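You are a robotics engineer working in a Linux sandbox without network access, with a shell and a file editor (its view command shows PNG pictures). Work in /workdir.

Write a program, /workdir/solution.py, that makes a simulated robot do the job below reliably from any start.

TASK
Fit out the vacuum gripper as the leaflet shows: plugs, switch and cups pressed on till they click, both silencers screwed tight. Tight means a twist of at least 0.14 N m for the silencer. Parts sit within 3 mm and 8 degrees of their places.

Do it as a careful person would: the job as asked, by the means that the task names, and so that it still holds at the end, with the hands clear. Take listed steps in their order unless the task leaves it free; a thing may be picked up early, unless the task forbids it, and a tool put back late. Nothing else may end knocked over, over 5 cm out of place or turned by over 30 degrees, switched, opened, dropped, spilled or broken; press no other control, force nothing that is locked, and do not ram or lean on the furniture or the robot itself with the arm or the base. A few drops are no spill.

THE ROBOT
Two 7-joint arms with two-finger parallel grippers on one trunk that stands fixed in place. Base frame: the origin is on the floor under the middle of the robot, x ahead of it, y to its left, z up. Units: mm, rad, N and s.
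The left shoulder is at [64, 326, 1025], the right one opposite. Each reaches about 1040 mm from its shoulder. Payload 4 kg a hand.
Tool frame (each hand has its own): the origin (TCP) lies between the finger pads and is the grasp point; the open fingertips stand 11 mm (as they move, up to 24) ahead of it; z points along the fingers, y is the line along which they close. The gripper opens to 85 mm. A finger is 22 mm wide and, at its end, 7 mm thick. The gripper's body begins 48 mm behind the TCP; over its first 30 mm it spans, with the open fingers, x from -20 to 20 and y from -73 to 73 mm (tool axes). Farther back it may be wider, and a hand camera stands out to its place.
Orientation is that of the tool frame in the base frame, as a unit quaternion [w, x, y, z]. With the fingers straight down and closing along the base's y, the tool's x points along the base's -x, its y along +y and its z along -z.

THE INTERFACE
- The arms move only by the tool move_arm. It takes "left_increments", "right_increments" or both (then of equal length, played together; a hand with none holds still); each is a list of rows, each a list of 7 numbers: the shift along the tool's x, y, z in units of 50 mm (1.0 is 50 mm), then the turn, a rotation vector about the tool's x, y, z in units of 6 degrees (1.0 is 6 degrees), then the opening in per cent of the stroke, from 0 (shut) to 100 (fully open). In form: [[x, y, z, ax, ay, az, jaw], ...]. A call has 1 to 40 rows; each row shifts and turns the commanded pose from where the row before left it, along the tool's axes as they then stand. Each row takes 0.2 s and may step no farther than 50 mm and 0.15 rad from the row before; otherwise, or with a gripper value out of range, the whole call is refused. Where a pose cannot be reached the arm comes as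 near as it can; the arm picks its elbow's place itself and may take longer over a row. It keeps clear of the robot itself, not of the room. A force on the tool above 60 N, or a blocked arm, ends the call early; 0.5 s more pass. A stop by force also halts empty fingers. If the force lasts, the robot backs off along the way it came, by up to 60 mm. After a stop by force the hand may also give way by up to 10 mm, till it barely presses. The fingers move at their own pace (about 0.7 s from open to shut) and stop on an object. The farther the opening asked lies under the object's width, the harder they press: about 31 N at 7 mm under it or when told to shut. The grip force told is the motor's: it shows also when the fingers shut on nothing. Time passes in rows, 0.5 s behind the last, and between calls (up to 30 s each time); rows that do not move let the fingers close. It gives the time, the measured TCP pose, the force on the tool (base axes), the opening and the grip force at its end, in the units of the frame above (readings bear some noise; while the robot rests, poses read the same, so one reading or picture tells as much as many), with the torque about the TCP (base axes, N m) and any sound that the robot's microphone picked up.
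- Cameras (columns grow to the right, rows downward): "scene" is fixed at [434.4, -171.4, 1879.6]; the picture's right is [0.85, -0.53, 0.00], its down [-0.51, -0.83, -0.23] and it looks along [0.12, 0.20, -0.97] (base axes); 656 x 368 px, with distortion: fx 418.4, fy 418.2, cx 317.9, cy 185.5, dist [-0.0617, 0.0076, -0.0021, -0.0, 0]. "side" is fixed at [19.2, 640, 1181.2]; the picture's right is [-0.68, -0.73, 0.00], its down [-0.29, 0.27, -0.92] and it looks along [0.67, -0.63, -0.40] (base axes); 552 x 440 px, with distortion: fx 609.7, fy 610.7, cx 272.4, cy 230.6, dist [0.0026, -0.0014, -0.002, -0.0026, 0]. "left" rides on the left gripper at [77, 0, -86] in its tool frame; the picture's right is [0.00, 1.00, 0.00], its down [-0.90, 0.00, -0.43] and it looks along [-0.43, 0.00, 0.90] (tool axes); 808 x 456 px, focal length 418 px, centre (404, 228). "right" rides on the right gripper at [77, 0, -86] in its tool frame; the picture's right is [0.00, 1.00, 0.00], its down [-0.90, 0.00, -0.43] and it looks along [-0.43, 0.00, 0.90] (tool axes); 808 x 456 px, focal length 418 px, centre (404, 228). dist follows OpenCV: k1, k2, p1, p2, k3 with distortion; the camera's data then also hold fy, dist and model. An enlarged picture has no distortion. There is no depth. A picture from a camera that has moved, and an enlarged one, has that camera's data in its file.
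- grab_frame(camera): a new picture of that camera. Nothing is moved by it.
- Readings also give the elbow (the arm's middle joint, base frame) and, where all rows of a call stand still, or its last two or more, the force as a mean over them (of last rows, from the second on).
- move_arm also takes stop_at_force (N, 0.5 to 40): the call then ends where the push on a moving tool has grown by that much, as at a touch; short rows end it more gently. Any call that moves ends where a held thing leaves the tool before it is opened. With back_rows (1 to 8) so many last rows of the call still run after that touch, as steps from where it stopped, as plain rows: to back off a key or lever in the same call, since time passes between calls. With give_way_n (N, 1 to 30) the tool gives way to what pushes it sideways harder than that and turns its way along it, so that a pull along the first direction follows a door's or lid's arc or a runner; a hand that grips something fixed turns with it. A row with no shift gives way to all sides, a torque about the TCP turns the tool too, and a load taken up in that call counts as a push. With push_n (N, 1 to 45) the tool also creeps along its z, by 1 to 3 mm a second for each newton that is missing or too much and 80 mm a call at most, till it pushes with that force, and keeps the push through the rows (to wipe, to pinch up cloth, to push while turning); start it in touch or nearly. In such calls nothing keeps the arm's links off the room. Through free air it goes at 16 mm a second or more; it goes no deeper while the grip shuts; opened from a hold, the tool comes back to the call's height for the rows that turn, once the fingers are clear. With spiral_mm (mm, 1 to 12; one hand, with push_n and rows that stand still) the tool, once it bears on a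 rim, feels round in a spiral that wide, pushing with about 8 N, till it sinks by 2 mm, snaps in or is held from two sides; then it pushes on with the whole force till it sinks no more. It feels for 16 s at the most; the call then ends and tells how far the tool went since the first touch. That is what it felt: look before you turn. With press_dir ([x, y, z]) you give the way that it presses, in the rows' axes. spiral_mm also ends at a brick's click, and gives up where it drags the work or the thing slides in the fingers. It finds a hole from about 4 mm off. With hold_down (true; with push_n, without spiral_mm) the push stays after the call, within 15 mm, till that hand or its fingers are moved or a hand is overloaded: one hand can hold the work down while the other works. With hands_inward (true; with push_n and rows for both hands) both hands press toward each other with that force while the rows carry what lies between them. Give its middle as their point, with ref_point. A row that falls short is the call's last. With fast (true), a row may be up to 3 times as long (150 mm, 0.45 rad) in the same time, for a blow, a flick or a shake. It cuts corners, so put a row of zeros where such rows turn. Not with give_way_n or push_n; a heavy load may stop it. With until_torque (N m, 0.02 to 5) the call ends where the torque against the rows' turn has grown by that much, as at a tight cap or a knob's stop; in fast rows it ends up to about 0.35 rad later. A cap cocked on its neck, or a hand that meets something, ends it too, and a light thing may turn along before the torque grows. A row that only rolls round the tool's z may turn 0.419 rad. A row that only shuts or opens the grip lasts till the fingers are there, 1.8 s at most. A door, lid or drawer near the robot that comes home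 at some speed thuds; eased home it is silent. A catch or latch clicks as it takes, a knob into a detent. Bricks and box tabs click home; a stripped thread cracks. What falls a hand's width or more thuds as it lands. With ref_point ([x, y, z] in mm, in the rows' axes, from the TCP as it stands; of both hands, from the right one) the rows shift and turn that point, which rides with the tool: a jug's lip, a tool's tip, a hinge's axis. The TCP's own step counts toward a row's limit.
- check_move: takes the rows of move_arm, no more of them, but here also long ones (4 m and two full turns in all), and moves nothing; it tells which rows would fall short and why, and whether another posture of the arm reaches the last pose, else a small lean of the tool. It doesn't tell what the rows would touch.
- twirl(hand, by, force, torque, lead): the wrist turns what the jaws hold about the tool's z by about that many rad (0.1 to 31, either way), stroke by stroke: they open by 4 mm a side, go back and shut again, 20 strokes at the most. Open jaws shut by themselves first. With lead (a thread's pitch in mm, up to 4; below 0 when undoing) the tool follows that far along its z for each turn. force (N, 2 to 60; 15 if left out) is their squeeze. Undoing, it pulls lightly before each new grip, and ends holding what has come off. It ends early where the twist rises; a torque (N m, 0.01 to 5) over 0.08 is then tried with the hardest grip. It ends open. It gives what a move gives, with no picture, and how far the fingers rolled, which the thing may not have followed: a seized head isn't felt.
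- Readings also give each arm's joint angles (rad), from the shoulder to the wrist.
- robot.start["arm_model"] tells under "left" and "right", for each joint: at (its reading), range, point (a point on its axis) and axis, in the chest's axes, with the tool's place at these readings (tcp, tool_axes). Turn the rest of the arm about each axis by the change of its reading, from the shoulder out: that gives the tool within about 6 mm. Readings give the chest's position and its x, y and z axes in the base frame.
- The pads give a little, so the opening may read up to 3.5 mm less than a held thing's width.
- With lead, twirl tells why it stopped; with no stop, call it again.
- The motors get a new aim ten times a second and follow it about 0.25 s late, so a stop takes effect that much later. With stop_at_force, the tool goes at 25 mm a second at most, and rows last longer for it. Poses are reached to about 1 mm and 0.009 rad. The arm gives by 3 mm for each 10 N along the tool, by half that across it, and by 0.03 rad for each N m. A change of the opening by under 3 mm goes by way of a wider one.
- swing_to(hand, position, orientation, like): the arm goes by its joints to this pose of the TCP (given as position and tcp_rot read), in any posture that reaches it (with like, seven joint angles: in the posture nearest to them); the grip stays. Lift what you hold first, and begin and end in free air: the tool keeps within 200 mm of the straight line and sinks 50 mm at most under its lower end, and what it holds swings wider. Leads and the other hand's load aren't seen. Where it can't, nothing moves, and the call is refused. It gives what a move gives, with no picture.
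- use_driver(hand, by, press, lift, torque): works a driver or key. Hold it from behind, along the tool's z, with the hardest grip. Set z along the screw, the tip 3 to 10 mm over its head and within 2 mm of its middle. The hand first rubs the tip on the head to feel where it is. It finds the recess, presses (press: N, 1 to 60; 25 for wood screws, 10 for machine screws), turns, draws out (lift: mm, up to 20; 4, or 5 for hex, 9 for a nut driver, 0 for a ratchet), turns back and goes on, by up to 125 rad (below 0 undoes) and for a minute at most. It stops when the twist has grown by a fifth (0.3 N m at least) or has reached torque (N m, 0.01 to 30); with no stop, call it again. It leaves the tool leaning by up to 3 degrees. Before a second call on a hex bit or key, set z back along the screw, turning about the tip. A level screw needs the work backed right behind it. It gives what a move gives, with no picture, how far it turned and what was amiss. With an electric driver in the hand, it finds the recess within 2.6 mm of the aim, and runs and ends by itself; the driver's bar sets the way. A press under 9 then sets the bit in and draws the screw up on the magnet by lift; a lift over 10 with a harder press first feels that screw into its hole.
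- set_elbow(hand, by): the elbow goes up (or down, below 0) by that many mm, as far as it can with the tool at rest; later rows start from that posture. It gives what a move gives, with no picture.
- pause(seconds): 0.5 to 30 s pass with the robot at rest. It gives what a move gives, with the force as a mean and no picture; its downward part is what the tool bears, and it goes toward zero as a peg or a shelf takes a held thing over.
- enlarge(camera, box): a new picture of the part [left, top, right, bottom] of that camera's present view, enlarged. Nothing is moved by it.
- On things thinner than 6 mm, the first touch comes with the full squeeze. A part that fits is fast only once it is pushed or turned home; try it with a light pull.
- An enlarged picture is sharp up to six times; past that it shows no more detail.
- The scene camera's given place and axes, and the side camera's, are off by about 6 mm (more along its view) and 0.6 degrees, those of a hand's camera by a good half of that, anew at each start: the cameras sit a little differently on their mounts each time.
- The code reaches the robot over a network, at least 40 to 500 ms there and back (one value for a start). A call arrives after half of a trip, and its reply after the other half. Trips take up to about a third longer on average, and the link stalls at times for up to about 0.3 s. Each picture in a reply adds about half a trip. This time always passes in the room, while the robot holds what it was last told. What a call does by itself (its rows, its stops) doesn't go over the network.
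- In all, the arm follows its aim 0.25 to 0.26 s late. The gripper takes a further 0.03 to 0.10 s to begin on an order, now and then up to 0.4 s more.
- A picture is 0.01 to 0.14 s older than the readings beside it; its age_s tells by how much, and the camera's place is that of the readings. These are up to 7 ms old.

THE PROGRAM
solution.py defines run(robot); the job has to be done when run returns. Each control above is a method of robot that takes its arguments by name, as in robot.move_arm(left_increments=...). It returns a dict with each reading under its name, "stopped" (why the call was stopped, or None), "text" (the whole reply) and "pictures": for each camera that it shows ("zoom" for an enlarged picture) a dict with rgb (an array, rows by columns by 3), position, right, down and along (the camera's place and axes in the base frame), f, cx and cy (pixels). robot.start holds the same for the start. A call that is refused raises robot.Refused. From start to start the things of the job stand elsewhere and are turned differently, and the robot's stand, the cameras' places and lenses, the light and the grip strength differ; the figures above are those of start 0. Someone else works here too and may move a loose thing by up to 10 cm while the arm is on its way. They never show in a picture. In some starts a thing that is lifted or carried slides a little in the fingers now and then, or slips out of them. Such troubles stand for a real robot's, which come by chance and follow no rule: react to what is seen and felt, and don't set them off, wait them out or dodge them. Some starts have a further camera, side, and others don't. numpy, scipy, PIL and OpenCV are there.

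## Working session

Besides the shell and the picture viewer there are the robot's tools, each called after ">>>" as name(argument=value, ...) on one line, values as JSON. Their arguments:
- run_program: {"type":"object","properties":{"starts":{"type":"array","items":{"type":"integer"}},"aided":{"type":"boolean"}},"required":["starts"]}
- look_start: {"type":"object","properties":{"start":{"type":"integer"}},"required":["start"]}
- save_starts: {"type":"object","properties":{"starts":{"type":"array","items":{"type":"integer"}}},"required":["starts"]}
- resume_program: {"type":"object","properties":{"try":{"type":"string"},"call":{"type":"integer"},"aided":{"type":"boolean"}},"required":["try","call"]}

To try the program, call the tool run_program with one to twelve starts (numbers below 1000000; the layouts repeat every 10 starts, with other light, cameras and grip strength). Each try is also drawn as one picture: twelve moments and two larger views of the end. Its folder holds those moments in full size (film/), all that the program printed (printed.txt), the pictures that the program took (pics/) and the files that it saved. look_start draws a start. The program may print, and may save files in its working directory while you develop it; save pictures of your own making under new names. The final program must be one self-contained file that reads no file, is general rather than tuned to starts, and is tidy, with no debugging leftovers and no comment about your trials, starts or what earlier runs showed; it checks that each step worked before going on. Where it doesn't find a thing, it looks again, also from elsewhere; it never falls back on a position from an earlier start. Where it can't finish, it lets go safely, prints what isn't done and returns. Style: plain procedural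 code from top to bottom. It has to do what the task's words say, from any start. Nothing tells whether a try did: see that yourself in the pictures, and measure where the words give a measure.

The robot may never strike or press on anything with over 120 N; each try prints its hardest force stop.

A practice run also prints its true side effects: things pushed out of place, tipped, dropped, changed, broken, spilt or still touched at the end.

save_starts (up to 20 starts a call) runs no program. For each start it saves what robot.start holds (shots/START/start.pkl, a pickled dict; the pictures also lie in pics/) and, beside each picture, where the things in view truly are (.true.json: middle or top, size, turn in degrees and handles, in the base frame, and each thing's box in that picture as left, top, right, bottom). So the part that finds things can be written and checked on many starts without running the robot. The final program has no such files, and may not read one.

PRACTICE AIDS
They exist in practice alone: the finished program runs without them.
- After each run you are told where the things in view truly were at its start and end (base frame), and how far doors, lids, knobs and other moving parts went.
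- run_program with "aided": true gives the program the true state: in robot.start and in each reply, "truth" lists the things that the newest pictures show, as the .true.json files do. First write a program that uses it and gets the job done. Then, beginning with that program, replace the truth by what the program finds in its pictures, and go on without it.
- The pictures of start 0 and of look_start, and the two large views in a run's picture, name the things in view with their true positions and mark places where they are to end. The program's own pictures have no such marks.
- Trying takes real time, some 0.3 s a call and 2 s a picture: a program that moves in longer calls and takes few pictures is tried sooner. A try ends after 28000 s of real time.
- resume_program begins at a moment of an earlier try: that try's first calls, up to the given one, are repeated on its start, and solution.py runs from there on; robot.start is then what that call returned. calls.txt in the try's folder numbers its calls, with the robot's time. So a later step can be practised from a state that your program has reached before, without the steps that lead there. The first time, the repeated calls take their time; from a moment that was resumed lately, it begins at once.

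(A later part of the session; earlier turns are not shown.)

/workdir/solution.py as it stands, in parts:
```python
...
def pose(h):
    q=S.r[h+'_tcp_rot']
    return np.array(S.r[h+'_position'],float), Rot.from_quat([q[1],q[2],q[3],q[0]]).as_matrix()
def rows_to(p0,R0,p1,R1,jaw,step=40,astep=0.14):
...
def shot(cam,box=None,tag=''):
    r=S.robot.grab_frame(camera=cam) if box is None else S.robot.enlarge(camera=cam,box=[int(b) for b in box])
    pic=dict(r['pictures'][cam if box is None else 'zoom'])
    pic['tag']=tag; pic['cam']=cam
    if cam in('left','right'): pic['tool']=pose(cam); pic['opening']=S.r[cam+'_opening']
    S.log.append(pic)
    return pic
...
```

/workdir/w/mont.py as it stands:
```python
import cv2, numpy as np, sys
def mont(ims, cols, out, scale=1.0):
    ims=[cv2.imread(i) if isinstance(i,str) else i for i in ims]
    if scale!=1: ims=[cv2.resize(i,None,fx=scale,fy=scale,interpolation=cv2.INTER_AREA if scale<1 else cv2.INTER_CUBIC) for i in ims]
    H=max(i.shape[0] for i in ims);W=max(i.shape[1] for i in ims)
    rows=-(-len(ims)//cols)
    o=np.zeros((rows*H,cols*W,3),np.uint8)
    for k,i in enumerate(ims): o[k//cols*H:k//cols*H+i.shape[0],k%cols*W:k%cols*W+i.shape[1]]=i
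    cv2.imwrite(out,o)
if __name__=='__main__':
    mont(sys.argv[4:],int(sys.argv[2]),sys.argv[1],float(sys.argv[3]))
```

View /workdir/w/a.png

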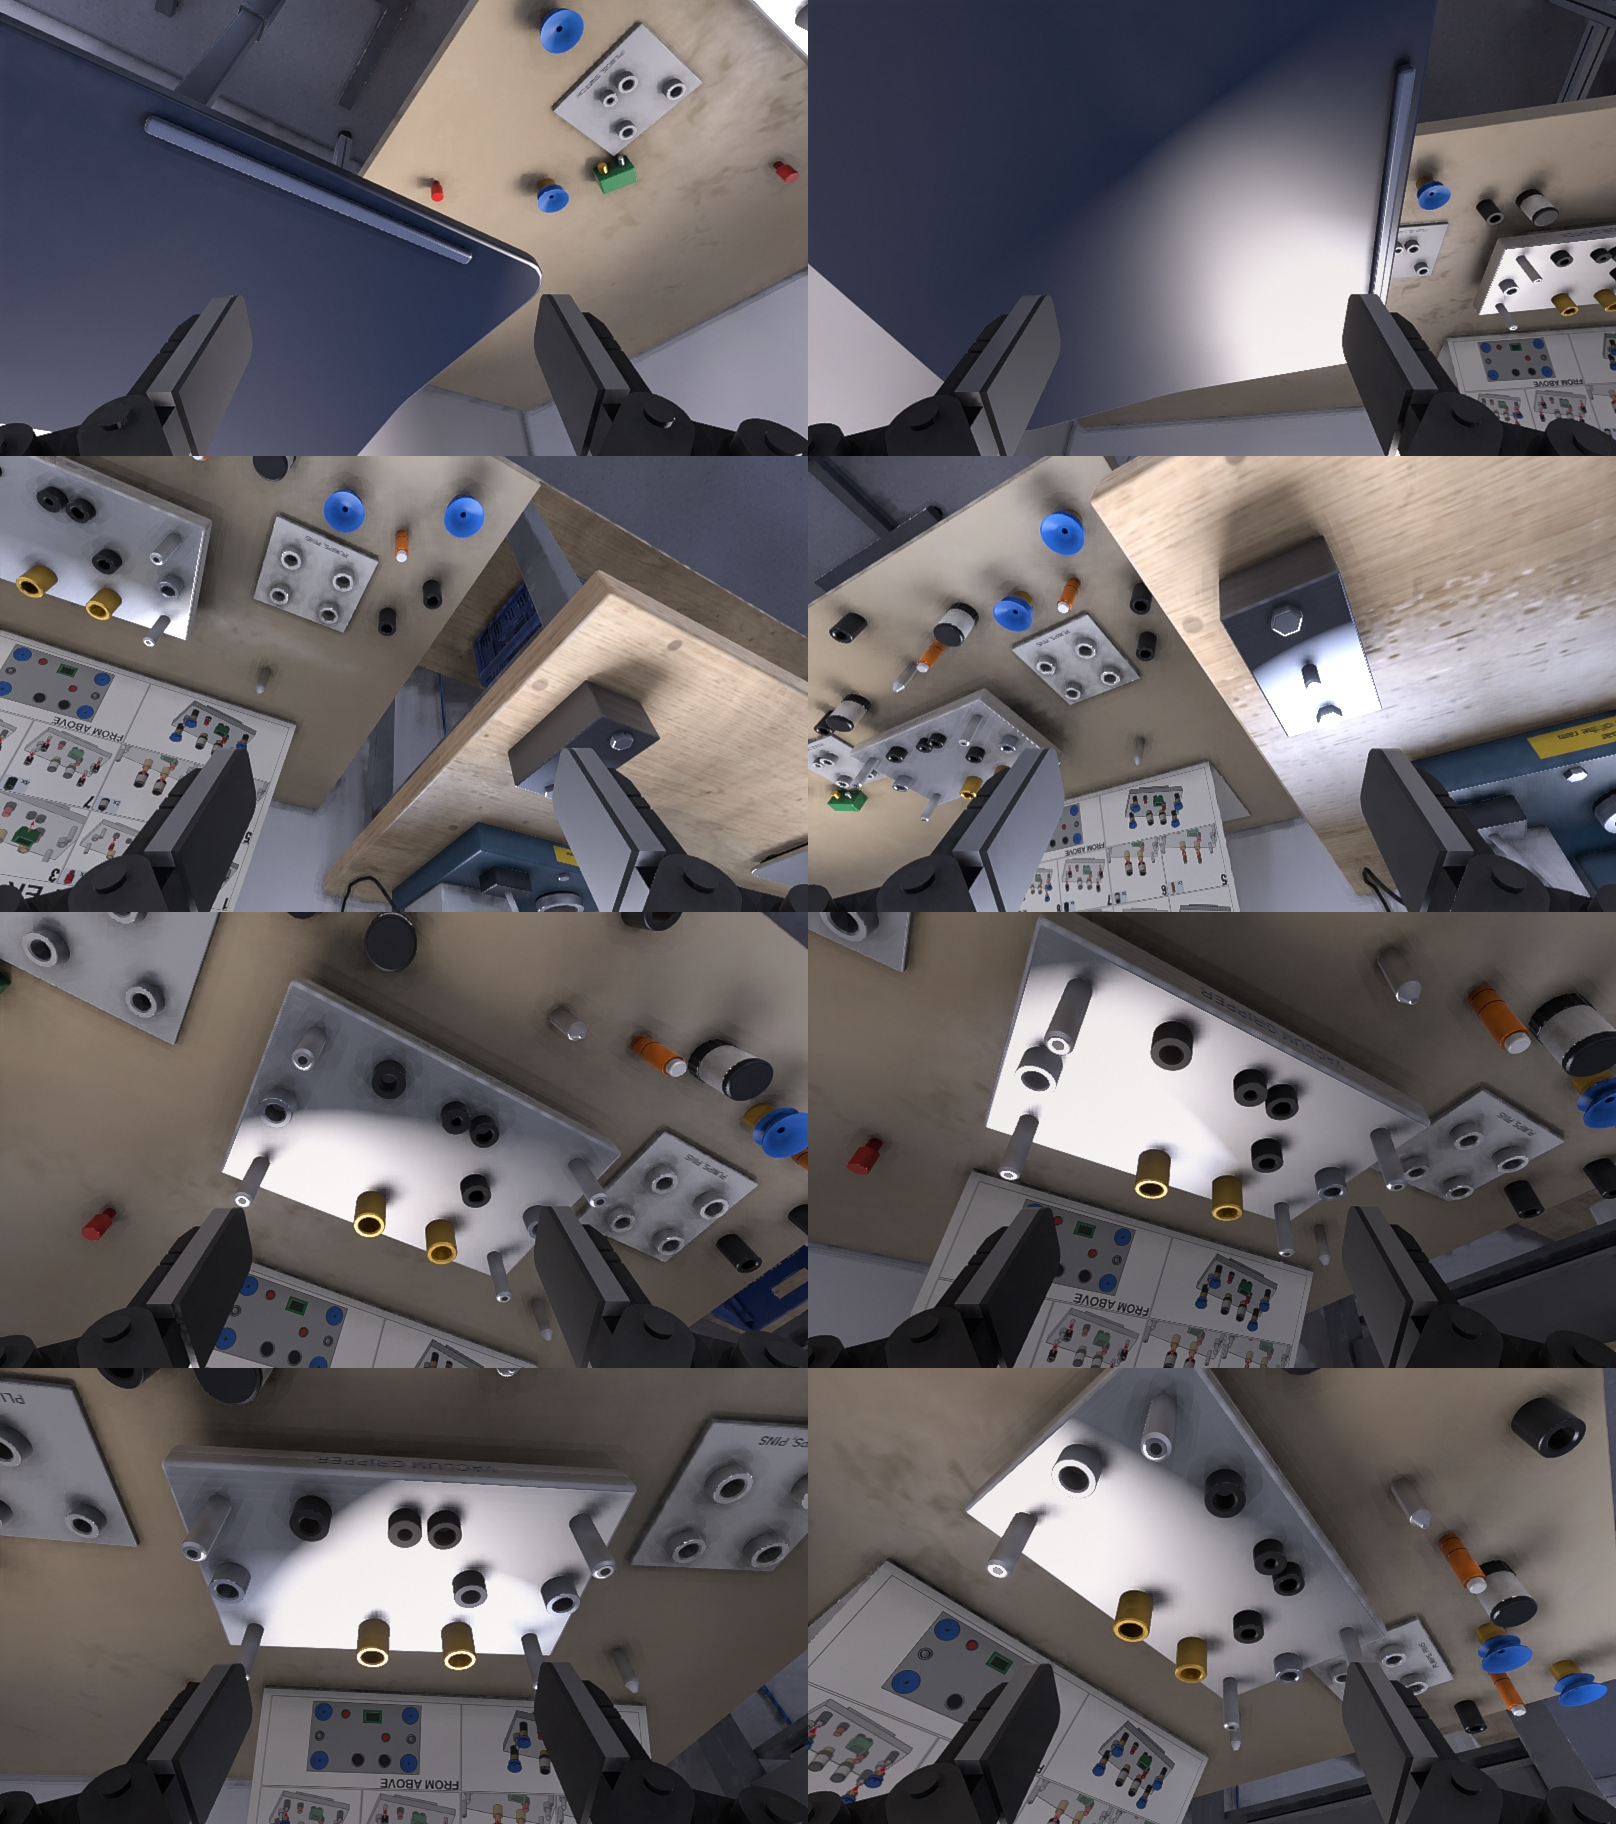

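```bash
cd /workdir; grep -l "switch" -r runs shots start0 --include=*.json --include=*.txt | head; grep -rho '"name": "vacuum switch"[^}]*}' runs shots start0 --include=*.json | head -3; python3 - <<'E'
import pickle
for f in('runs/009_start7/log.pkl','runs/010_start7/log.pkl'):
    L=pickle.load(open(f,'rb'))
    print({t['name'] for p in L if p.get('truth') for t in (p['truth'] if isinstance(p['truth'],list) else p['truth']['things'])})
E
python3 w/mont.py w/a.png 3 0.66 runs/009_start7/pics/{013,016,028,069,072,081,094,098,104,116,120,129,142,145,150}_zoom.png
```

```text
runs/010_start7/printed.txt
{'silencer', 'spacer sleeve', 'blanking plug', 'locating pin', 'suction cup', 'pump cartridge'}
{'silencer', 'spacer sleeve', 'blanking plug', 'locating pin', 'suction cup', 'pump cartridge'}
```

View /workdir/w/a.png

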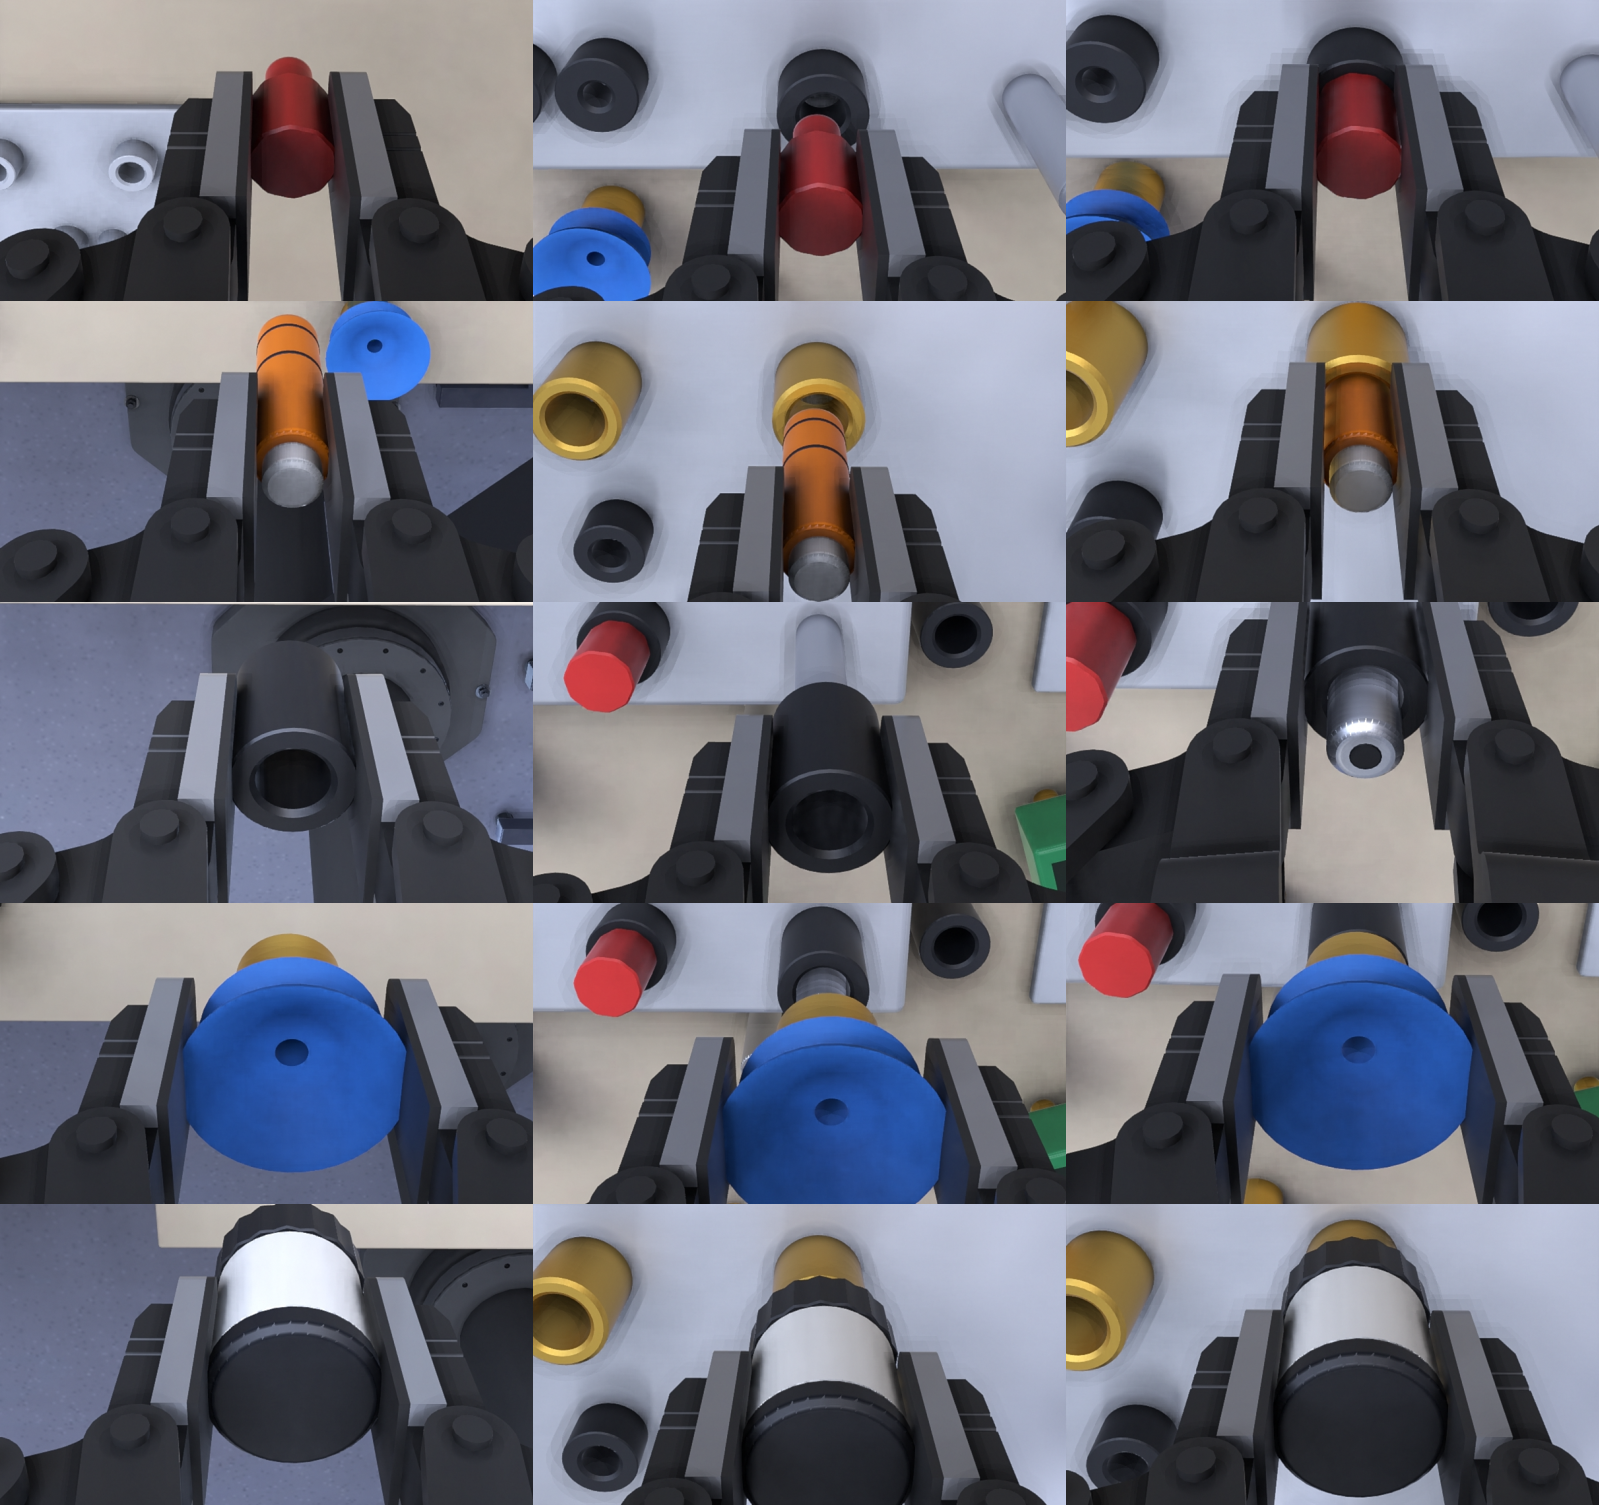

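View /workdir/w/b.png

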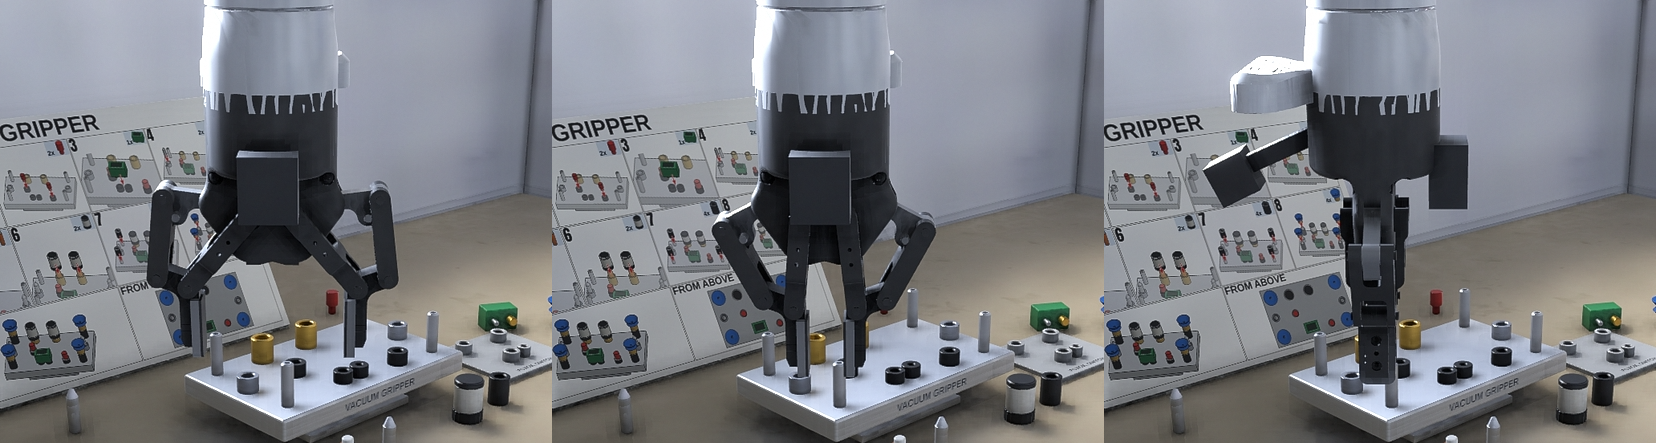

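```bash
cd /workdir; cat > src/a_data.py <<'E'
"""Fit out the vacuum gripper as its leaflet shows.

Places are given in the cell frame. Its origin is the middle of the gripper body's top face,
x runs to the right along the body, y away from its lettered side and z up. The program finds
this frame in its pictures. Units: mm, rad, N.
"""
import itertools

import cv2
import numpy as np
from scipy.optimize import least_squares
from scipy.spatial.transform import Rotation

UP = np.array([0.0, 0.0, 1.0])
TABLE = -50.0
PLATE_HEIGHT = 790.0
TABLE_AREA = (-402, 640, -247, 330)

# Furniture round the body, as x, y and z limits.
FURNITURE = [
    (-402, 1200, -247, 470, -90, TABLE),
    (-1200, 1200, 460, 560, -90, 900),
    (-1200, -425, -270, 470, 40, 125),
    (-640, -470, -150, 60, 100, 200),
    (-1000, -490, 130, 470, 100, 700),
    (335, 850, -700, -112, 120, 180),
]

# Round features of the body: x, y, radius, height, radius of the bore's mouth, colour.
BOSSES = [(x, y, 6, 42, 2.4, "steel") for x in (-100, 100) for y in (-52, 52)] + [
    (-104, 0, 10.5, 16, 0, "steel"), (104, 0, 10.5, 16, 0, "steel"),
    (-45, 48, 11.5, 26, 0, "brass"), (15, 48, 11.5, 26, 0, "brass"),
    (50, -50, 10.5, 14, 0, "black"), (-45, -2, 10.5, 14, 0, "black"),
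    (-23, -46, 9.5, 12, 0, "black"), (-1, -46, 9.5, 12, 0, "black"),
]

# The arm: upper arm, forearm, wrist to TCP; and the hand camera in the tool frame.
UPPER_ARM, FOREARM, WRIST = 420.8, 314.4, 309.5
CAMERA_AT = np.array([77.0, 0.0, -86.0])
CAMERA_AXES = np.array([[0, 1, 0], [-0.9028, 0, -0.4301], [-0.4301, 0, 0.9028]]).T
HANDS = ("left", "right")

# What the program knows at run time.
STATE = {}
E
cat > src/b_geom.py <<'E'


# ---------------------------------------------------------------- geometry

def rot(vector):
    return cv2.Rodrigues(np.asarray(vector, float))[0]


def rot_y(angle):
    return rot([0, angle, 0])


def rot_z(angle):
    return rot([0, 0, angle])


def rotvec(R):
    return Rotation.from_matrix(R).as_rotvec()


def unit(vector):
    return vector / max(np.linalg.norm(vector), 1e-9)


def tool_axes(yaw, lean):
    """Fingers down, camera side toward yaw, the fingers leaning toward the camera side."""
    return rot_z(yaw) @ np.diag([1.0, -1.0, -1.0]) @ rot_y(lean)


def lathe(profile, x=0.0, y=0.0):
    """Points of a turned shape, from (height, radius) pairs."""
    a = np.linspace(0, 2 * np.pi, 40, endpoint=False)
    return np.vstack([np.c_[x + r * np.cos(a), y + r * np.sin(a), np.full(40, z)] for z, r in profile])


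def corners(x0, x1, y0, y1, z0, z1):
    return np.array(list(itertools.product((x0, x1), (y0, y1), (z0, z1))), float)


def piece(points, colour, order_at=None):
    """A convex piece of a shape. Pieces hide each other by the distance of order_at."""
    return dict(points=points, colour=colour, order_at=points.mean(0) if order_at is None else np.array(order_at))


def block(x0, x1, y0, y1, z0, z1):
    """A solid for clearance checks: middle, axes, half sizes, radius of its upright edges."""
    low, high = np.array([x0, y0, z0], float), np.array([x1, y1, z1], float)
    return (low + high) / 2, np.eye(3), (high - low) / 2, 0.0


def column(x, y, radius, z0, z1):
    return np.array([x, y, (z0 + z1) / 2]), np.eye(3), np.array([0, 0, (z1 - z0) / 2]), radius


def placed(solids, p, R):
    return [(p + R @ middle, R @ axes, half, radius) for middle, axes, half, radius in solids]


def gap(balls, solids):
    """Least distance between balls (rows of x, y, z, radius) and solids; below 0 they overlap."""
    if not solids:
        return 99.0
    middle, axes, half, radius = (np.array(values) for values in zip(*solids))
    d = np.abs((balls[None, :, :3] - middle[:, None]) @ axes) - half[:, None]
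    across = np.hypot(np.maximum(d[..., 0], 0), np.maximum(d[..., 1], 0))
    across += np.minimum(np.maximum(d[..., 0], d[..., 1]), 0) - radius[:, None]
    distance = np.hypot(np.maximum(across, 0), np.maximum(d[..., 2], 0)) + np.minimum(np.maximum(across, d[..., 2]), 0)
    return float((distance - balls[:, 3]).min())


def body_shape():
    shape = [piece(corners(-124, 124, -74, 74, -0.1, 0), "steel", (0, 0, -900))]
    for x, y, r, h, bore, colour in BOSSES:
        chamfer = 1.5 if bore else 0.5
        shape.append(piece(lathe([(0, r), (h - chamfer, r), (h, r - chamfer)], x, y), colour))
        if bore:
            shape.append(piece(lathe([(h, bore)], x, y), "black"))
    return shape


def body_solids():
    return [block(-124, 124, -74, 74, -21, 0), block(-100, 100, -60, 60, TABLE, -20)] + [
        column(x, y, r, 0, h) for x, y, r, h, _, _ in BOSSES]


# ---------------------------------------------------------------- the hand's shape

def fingertip(opening):
    """How far the fingertips stand ahead of the TCP."""
    return -33 + np.sqrt(57.5 ** 2 - (opening / 2 - 5.5) ** 2)


def finger_pieces(opening):
    """Convex pieces of both fingers with their links, in the tool frame."""
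    pad, tip = opening / 2, fingertip(opening)
    y, z = pad + 7.7, tip - 44.5
    pieces = [
        corners(-11, 11, pad, pad + 7.7, tip - 38, tip),
        np.vstack([corners(-7.5, 7.5, pad + 2, pad + 11, tip - 20, tip - 2),
                   corners(-13.5, 13.5, pad + 1, pad + 15, z - 5, z + 9)]),
        corners(-13.5, 13.5, pad + 1, y + 25, z - 13, z + 6),
        np.vstack([corners(-20, 20, y - 7, y + 7, z - 7, z + 7), corners(-20, 20, 6, 20, -85, -70)]),
        np.vstack([corners(-13.5, 13.5, y + 11, y + 25, z - 13, z + 1),
                   corners(-13.5, 13.5, 50, 63 + 0.13 * opening, -92, -66)]),
    ]
    return pieces + [points * [1, -1, 1] for points in pieces]


def hand_balls(opening):
    """The hand up to the wrist as balls in the tool frame."""
    pad, tip = opening / 2, fingertip(opening)
    y, z = pad + 7.7, tip - 44.5
    balls = [(x, pad + d, tip - k, 0) for x in (-11, -5.5, 0, 5.5, 11) for d in (0, 7.7) for k in range(0, 38, 6)]
    balls += [(x, pad + 8 + 0.1 * k, tip - k, 4) for x in (-4, 4) for k in range(6, 38, 6)]
    balls += [(x, y + d, z - 0.3 * d, 7) for x in (-7, 7) for d in (0, 9, 18)]
    for t in np.linspace(0, 1, 6):
        balls += [(x, y + t * (13 - y), z + t * (-77 - z), 7) for x in (-13, 13)]
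        balls += [(x, (1 - t) * (y + 18) + t * (57 + 0.13 * opening), z - 6 + t * (-77 - z), 7) for x in (-7, 7)]
    balls += [(x, -y, z, r) for x, y, z, r in balls]
    balls += [(x, y, -60, 12) for x in (-5, 5) for y in (-12, 0, 12)]
    balls += [(0, y, -85, 20) for y in (-40, -20, 0, 20, 40)]
    balls += [(x, y, z, 11) for x in (-42,) for y in (-8, 8) for z in (-86, -100, -112)]
    balls += [(x, y, z, 14) for x, z in ((78, -89), (85, -101), (58, -112)) for y in (-10, 10)]
    balls += [(60, y, -145, 24) for y in (-28, 0, 28)]
    balls += [(0, 0, z, 46) for z in range(-125, -290, -30)] + [(0, 0, -WRIST, 65)]
    return np.array(balls, float)


def moved_balls(balls, p, R):
    return np.c_[balls[:, :3] @ R.T + p, balls[:, 3]]
E
cat > src/c_robot.py <<'E'


# ---------------------------------------------------------------- readings and moves

def call(control, **arguments):
    reply = getattr(STATE["robot"], control)(**arguments)
    STATE["readings"].update(reply)
    if reply.get("heard"):
        STATE["sounds"].append(str(reply["heard"]))
    return reply


def reading(hand, name):
    return STATE["readings"][hand + "_" + name]


def tool_pose(hand):
    """The measured TCP and tool axes in the cell frame."""
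    origin, axes = STATE["frame"][hand]
    w, x, y, z = reading(hand, "tcp_rot")
    return axes.T @ (reading(hand, "position") - origin), axes.T @ Rotation.from_quat([x, y, z, w]).as_matrix()


def row(hand, shift=(0, 0, 0), turn=(0, 0, 0)):
    jaw = float(np.clip(STATE["jaw"][hand] / 0.85, 0, 100))
    return [float(s) / 50 for s in shift] + [float(np.degrees(t)) / 6 for t in turn] + [jaw]


def play(hand, rows, **options):
    """Play rows. Gives the last reply, and whether the hand got through them all."""
    for first in range(0, len(rows), 40):
        reply = call("move_arm", **{hand + "_increments": rows[first:first + 40]}, **options)
        if reply["stopped"] or any("out of reach" in key for key in reply):
            STATE["aim"][hand] = tool_pose(hand)
            return reply, False
    return reply, True


def move(hand, p, R=None, step=30.0, **options):
    """Move in a straight line. True if nothing stopped the hand."""
    start, axes = STATE["aim"][hand]
    R = axes if R is None else R
    turn = rotvec(axes.T @ R)
    count = int(max(1, np.ceil(np.linalg.norm(p - start) / step), np.ceil(np.linalg.norm(turn) / 0.14)))
    rows = [row(hand, (axes @ rot(turn * k / count)).T @ (p - start) / count, turn / count) for k in range(count)]
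    STATE["aim"][hand] = (np.array(p, float), R)
    return play(hand, rows + [row(hand)], **options)[1]


def set_jaw(hand, opening):
    STATE["jaw"][hand] = opening
    play(hand, [row(hand)])
    return reading(hand, "opening")


def swing(hand, p, R):
    """Go to a pose by the joints, elbow up. True if the hand got there."""
    origin, axes = STATE["frame"][hand]
    x, y, z, w = Rotation.from_matrix(axes @ R).as_quat()
    side = 1 if hand == "right" else -1
    q = joints(hand, p, R)
    like = [side * q[0], q[1], 0, q[2], -side * q[3], q[4], -side * q[5]]
    try:
        reply = call("swing_to", hand=hand, position=(origin + axes @ p).tolist(),
                     orientation=[float(w), float(x), float(y), float(z)], like=[float(a) for a in like])
    except STATE["robot"].Refused:
        return False
    arrived = not reply["stopped"] and np.linalg.norm(tool_pose(hand)[0] - p) < 6
    STATE["aim"][hand] = (np.array(p, float), R) if arrived else tool_pose(hand)
    return arrived


# ---------------------------------------------------------------- reach and clearance

def shoulder(hand):
    return np.array([60.0, 330.0 if hand == "left" else -330.0, 1025.0])


def shoulder_in_cell(hand):
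    origin, axes = STATE["frame"][hand]
    return axes.T @ (shoulder(hand) - origin)


def joints(hand, p, R):
    """Angles of the elbow-up posture: bearing, shoulder, elbow and the wrist's three."""
    origin, axes = STATE["frame"][hand]
    wrist = origin + axes @ (p - WRIST * R[:, 2]) - shoulder(hand)
    span = np.linalg.norm(wrist)
    elbow = np.arccos(np.clip((span ** 2 - UPPER_ARM ** 2 - FOREARM ** 2) / (2 * UPPER_ARM * FOREARM), -1, 1))
    bearing = np.arctan2(wrist[1], wrist[0])
    lift = np.arccos(wrist[2] / span) - np.arctan2(FOREARM * np.sin(elbow), UPPER_ARM + FOREARM * np.cos(elbow))
    M = (rot_z(bearing) @ rot_y(lift + elbow)).T @ axes @ R
    sign = 1 if M[0, 2] >= 0 else -1
    return np.array([bearing, lift, elbow, np.arctan2(sign * M[1, 2], sign * M[0, 2]),
                     sign * np.arccos(np.clip(M[2, 2], -1, 1)), np.arctan2(-sign * M[2, 1], sign * M[2, 0])])


def arm_places(hand, q):
    """The elbow, the TCP and the tool axes at these angles, in the cell frame."""
    origin, axes = STATE["frame"][hand]
    upper = axes.T @ rot_z(q[0]) @ rot_y(q[1])
    fore = upper @ rot_y(q[2])
    R = fore @ rot_z(q[3]) @ rot_y(q[4]) @ rot_z(q[5] + np.pi)
    elbow = shoulder_in_cell(hand) + UPPER_ARM * upper[:, 2]
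    return elbow, elbow + FOREARM * fore[:, 2] + WRIST * R[:, 2], R


def strain(hand, p, R):
    """How awkward a pose is for the arm; infinite where it is out of reach."""
    q = joints(hand, p, R)
    if not (0.3 < q[2] < 2.3 and abs(q[0]) < 2.6 and abs(q[4]) < 1.92 and abs(q[5]) < 2.85):
        return np.inf
    stretched = 4 * max(0, 0.6 - q[2])
    cramped = 4 * max(0, 0.15 - q[1]) + 4 * max(0, 0.3 - abs(q[4]))
    return stretched + cramped + 0.25 * abs(q[5]) + 0.3 * abs(q[3])


def clearance(hand, p, R, balls, solids):
    """Least distance of the hand (balls in the tool frame) and the forearm from the solids."""
    elbow = arm_places(hand, joints(hand, p, R))[0]
    wrist = p - WRIST * R[:, 2]
    forearm = [(*(wrist + t * (elbow - wrist)), 65) for t in (0.25, 0.5, 0.75, 1)]
    near = [s for s in solids if np.linalg.norm(s[0] - p) < 135 + np.linalg.norm(s[2]) + s[3] or s[2].max() > 70]
    return gap(np.vstack([moved_balls(balls, p, R), forearm]), near)


def obstacles(without=None):
    solids = [block(*limits) for limits in FURNITURE] + body_solids()
    for thing in STATE["things"]:
        if thing is not without:
            solids += placed(STATE["models"][thing["kind"]]["solids"], thing["p"], thing["R"])
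    return solids


def travel(hand, p, R, load=np.zeros((0, 4))):
    """Swing to a pose, by way of higher stops where the direct way is not clear."""
    other = HANDS[hand == "left"]
    if STATE["busy"] == other:
        park(other)
    STATE["busy"] = hand
    balls, solids = np.vstack([hand_balls(STATE["jaw"][hand]), load]), obstacles()

    def room(q):
        return clearance(hand, *arm_places(hand, q)[1:], balls, solids)

    for _ in range(2):
        start, goal = joints(hand, *tool_pose(hand)), joints(hand, p, R)
        wanted = min(25, 0.8 * room(start), 0.8 * room(goal))
        routes = []
        for first, second in ((0, 0), (0.15, 0), (0, 0.15), (0.15, 0.15), (0.3, 0.3), (0.5, 0.5)):
            stops = [q - [0, a, 0, 0, 0, 0] for q, a in ((start, first), (goal, second)) if a] + [goal]
            least = min(room(a + t * (b - a)) for a, b in zip([start] + stops, stops) for t in np.linspace(0, 1, 13))
            routes.append((min(least, wanted), stops))
            if least >= wanted:
                break
        least, stops = max(routes, key=lambda route: route[0])
        if least > min(wanted, 3) - 1e-6 and all(swing(hand, *arm_places(hand, q)[1:]) for q in stops):
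            return True
        swing(hand, *arm_places(hand, joints(hand, *tool_pose(hand)) - [0, 0.2, 0, 0, 0, 0])[1:])
    return False


def rest_pose(hand):
    """High up near the shoulder, turned a little away from the other arm."""
    origin, axes = STATE["frame"][hand]
    bearing = 0.45 if hand == "left" else -0.45
    p = shoulder(hand) + rot_z(bearing) @ [400, 0, 110]
    return axes.T @ (p - origin), axes.T @ tool_axes(bearing, 0.1)


def park(hand):
    STATE["busy"] = None
    parked = travel(hand, *rest_pose(hand))
    STATE["busy"] = None
    return parked
E
cat > src/d_vision.py <<'E'


# ---------------------------------------------------------------- pictures

def make_view(picture, hand=None):
    """A picture with its camera's place, prepared for finding edges."""
    rgb, f = picture["rgb"], picture["f"]
    centre = np.array([picture["cx"], picture["cy"]]) - 0.5
    if picture.get("dist") is not None:
        K = np.array([[f, 0, centre[0]], [0, f, centre[1]], [0, 0, 1]])
        rgb = cv2.undistort(rgb, K * [[1], [1], [1]] + np.diag([0, picture["fy"] - f, 0]), np.array(picture["dist"]), None, K)
    u, _, vt = np.linalg.svd(np.stack([picture["right"], picture["down"], picture["along"]], 1))
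    view = dict(hand=hand, given=(np.array(picture["position"], float), u @ vt), f=f, centre=centre, rgb=rgb,
                soft=cv2.GaussianBlur(np.sqrt(rgb.astype(np.float32)), (0, 0), 0.8),
                cover=np.full(rgb.shape[:2], -999, np.float32))
    view["c"], view["C"] = view["given"]
    if hand:
        place_camera(view, STATE["frame"][hand], STATE["mount"][hand])
        p, R = tool_pose(hand)
        for points in finger_pieces(reading(hand, "opening")):
            paint(view, view["cover"], points @ R.T + p, 999)
        view["cover"] = cv2.dilate(view["cover"], np.ones((5, 5)))
    return view


def place_camera(view, frame, mount):
    """Set the camera's place c and axes C in the cell frame, allowing for how it sits on its mount."""
    (origin, axes), (position, given) = frame, view["given"]
    view["c"] = axes.T @ (position + given @ mount[:3] - origin)
    view["C"] = axes.T @ given @ rot(mount[3:] / 1000)


def project(view, points):
    d = (points - view["c"]) @ view["C"]
    return d[..., :2] / np.maximum(d[..., 2:], 1) * view["f"] + view["centre"]


def on_plane(view, pixels, z):
    rays = np.c_[(pixels - view["centre"]) / view["f"], np.ones(len(pixels))] @ view["C"].T
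    return view["c"] + rays * (z - view["c"][2]) / np.minimum(rays[:, 2:], -1e-3)


def paint(view, image, points, value):
    points = points[(points - view["c"]) @ view["C"][:, 2] > 3]
    if len(points) > 2:
        cv2.fillConvexPoly(image, cv2.convexHull(np.clip(project(view, points), -2e4, 2e4).round().astype(np.int32)), value)


def look_up(image, pixels, outside=0.0):
    """The image's values at an array of places."""
    flat = pixels.reshape(-1, pixels.shape[-2], 2).astype(np.float32)
    values = cv2.remap(image, flat, None, cv2.INTER_LINEAR, borderMode=cv2.BORDER_CONSTANT, borderValue=(outside,) * 4)
    return values.reshape(pixels.shape[:-1] + image.shape[2:])


def take_view(hand, target=None, width=0):
    """A picture from the hand; with a target, enlarged to about that width (mm) round it."""
    call("pause", seconds=0.5)
    if target is None:
        return make_view(call("grab_frame", camera=hand)["pictures"][hand], hand)
    p, R = tool_pose(hand)
    d = (target - p - R @ CAMERA_AT) @ R @ CAMERA_AXES
    size = np.array([808, 456])
    half = size / 2 * np.clip(418 * width / d[2] / 456, 1 / 3, 1)
    middle = np.clip(d[:2] / d[2] * 418 + size / 2, half, size - half)
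    box = [int(round(b)) for b in (*(middle - half), *(middle + half))]
    return make_view(call("enlarge", camera=hand, box=box)["pictures"]["zoom"], hand)


def outline(view, shape, p, R, spacing=4.0):
    """Points of the shape that show as edges in this view, their image normals and their pieces."""
    c = R.T @ (view["c"] - p)
    order = np.argsort([-np.linalg.norm(part["order_at"] - c) for part in shape])
    height, width = view["cover"].shape
    layers = np.full((height, width), -1, np.int16)
    found = []
    for rank, index in enumerate(order):
        points = shape[index]["points"]
        pixels = np.clip(project(view, points @ R.T + p), -2e4, 2e4)
        a = cv2.convexHull(pixels.astype(np.float32), returnPoints=False)[:, 0]
        b = np.roll(a, -1)
        cv2.fillConvexPoly(layers, np.round(pixels[a] * 16).astype(np.int32), rank, shift=4)
        sides = pixels[b] - pixels[a]
        lengths = np.linalg.norm(sides, axis=1) + 1e-9
        ends = np.cumsum(lengths)
        marks = np.arange(spacing / 2, ends[-1], max(spacing, ends[-1] / 300))
        k = np.searchsorted(ends, marks)
        back = ((ends[k] - marks) / lengths[k])[:, None]
        found.append((points[b[k]] * (1 - back) + points[a[k]] * back, sides[k, ::-1] * [1, -1] / lengths[k, None],
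                      np.full(len(k), rank), np.full(len(k), index)))
    points, normals, ranks, pieces = (np.concatenate(values) for values in zip(*found))
    pixels = project(view, points @ R.T + p)
    outer, inner = (np.clip(np.round(pixels + s * normals).astype(int), 0, [width - 1, height - 1]) for s in (2, -2))
    shown = (layers[outer[:, 1], outer[:, 0]] < ranks) & (layers[inner[:, 1], inner[:, 0]] <= ranks)
    return points[shown], normals[shown], pieces[shown]


def in_sight(view, points):
    """Which points lie in the picture, with nothing known in front of them."""
    pixels = project(view, points)
    return look_up(view["cover"], pixels, 999.0) < points[..., 2] + 1


def nearest_edges(view, pixels, normals, reach):
    """How far along each normal the best edge lies (pixels), and its strength."""
    steps = np.arange(-reach - 1, reach + 1.01, 0.5)
    line = cv2.remap(view["soft"], (pixels[:, None] + normals[:, None] * steps[:, None]).astype(np.float32), None,
                     cv2.INTER_LINEAR, borderMode=cv2.BORDER_REPLICATE)
    slope, steps = np.linalg.norm(line[:, 2:] - line[:, :-2], axis=2), steps[1:-1]
    peaks = np.zeros_like(slope)
    peaks[:, 1:-1] = slope[:, 1:-1] * (slope[:, 1:-1] >= np.maximum(slope[:, 2:], slope[:, :-2]))
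    k = np.clip((np.sqrt(peaks) * np.exp(-0.5 * (steps / reach) ** 2)).argmax(1), 1, len(steps) - 2)
    i = np.arange(len(k))
    before, top, after = slope[i, k - 1], slope[i, k], slope[i, k + 1]
    return steps[k] + 0.5 * np.clip(0.5 * (before - after) / np.minimum(before - 2 * top + after, -1e-6), -0.5, 0.5), peaks[i, k]


def fit_edges(shape, views, arrange, spread, reaches):
    """Fit a shape's outline to the edges in the views.

    arrange(x) gives the shape's pose for the unknowns x, and may move the cameras;
    spread is how far each unknown is expected to lie from 0. Gives x and the share of edges met.
    """
    x, met = np.zeros(len(spread)), 0.0
    for reach in reaches:
        p, R = arrange(x)
        matches, total = [], 0
        for view in views:
            points, normals, _ = outline(view, shape, p, R)
            seen = in_sight(view, points @ R.T + p) if len(points) else np.zeros(0, bool)
            if seen.sum() > 5:
                pixels = project(view, points[seen] @ R.T + p)
                offset, strength = nearest_edges(view, pixels, normals[seen], reach)
                good = strength > 0.12
                total += seen.sum()
                matches.append((view, points[seen][good], normals[seen][good], ((pixels * normals[seen]).sum(1) + offset)[good]))
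        if not matches:
            break

        def misses(x):
            p, R = arrange(x)
            return np.concatenate([(project(view, points @ R.T + p) * normals).sum(1) - edge
                                   for view, points, normals, edge in matches] + [x / spread])

        x = least_squares(misses, x, loss="cauchy", f_scale=max(0.6, reach / 4), x_scale=spread, max_nfev=8).x
        met = (np.abs(misses(x)[:-len(x)]) < 1.0).sum() / total
    arrange(x)
    return x, met


def edge_field(view):
    """Per pixel: the edge's direction as a doubled angle, scaled by how clear the edge is."""
    if "edges" not in view:
        gx, gy = (cv2.Sobel(view["soft"], cv2.CV_32F, *order, scale=0.125) for order in ((1, 0), (0, 1)))
        xx, yy, xy = (gx * gx).sum(2), (gy * gy).sum(2), (gx * gy).sum(2)
        field = np.dstack([xx - yy, 2 * xy]) * (np.tanh(np.sqrt(xx + yy) / 0.35) / (xx + yy + 1e-6))[..., None]
        view["edges"] = cv2.GaussianBlur(field, (0, 0), 0.7)
    return view["edges"]


def edge_scores(view, shape, p, R, shifts):
    """For each shift of the shape: how well edges follow its outline, and the share of it in sight."""
    points, normals, _ = outline(view, shape, p, R)
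    if not len(points):
        return np.zeros(len(shifts)), np.zeros(len(shifts))
    points = points @ R.T + p + shifts[:, None]
    seen = in_sight(view, points)
    doubled = np.c_[normals[:, 0] ** 2 - normals[:, 1] ** 2, 2 * normals[:, 0] * normals[:, 1]]
    along = (look_up(edge_field(view), project(view, points)) * doubled).sum(2)
    return (along * seen).sum(1) / np.maximum(seen.sum(1), 1), seen.mean(1)


def square_grid(half, step):
    line = np.arange(-half, half + 1e-6, step)
    return np.array([(x, y, 0.0) for x in line for y in line])
E
cat > src/e_find.py <<'E'


# ---------------------------------------------------------------- finding the body

def spot_body(view):
    """Rough place and turn of the body in a view given in the base frame, from its brass and black bosses."""
    scale = view["f"] / (view["c"][2] - PLATE_HEIGHT)
    logs = np.log(cv2.GaussianBlur(view["rgb"].astype(np.float32), (0, 0), 4 * scale) + 8)
    yellow = (logs[..., 0] + logs[..., 1]) / 2 - logs[..., 2] - np.abs(logs[..., 0] - logs[..., 1] - 0.15) / 2
    light = logs.mean(2)
    relief = yellow - cv2.GaussianBlur(yellow, (0, 0), 15 * scale)
    size = 2 * int(10 * scale) + 1
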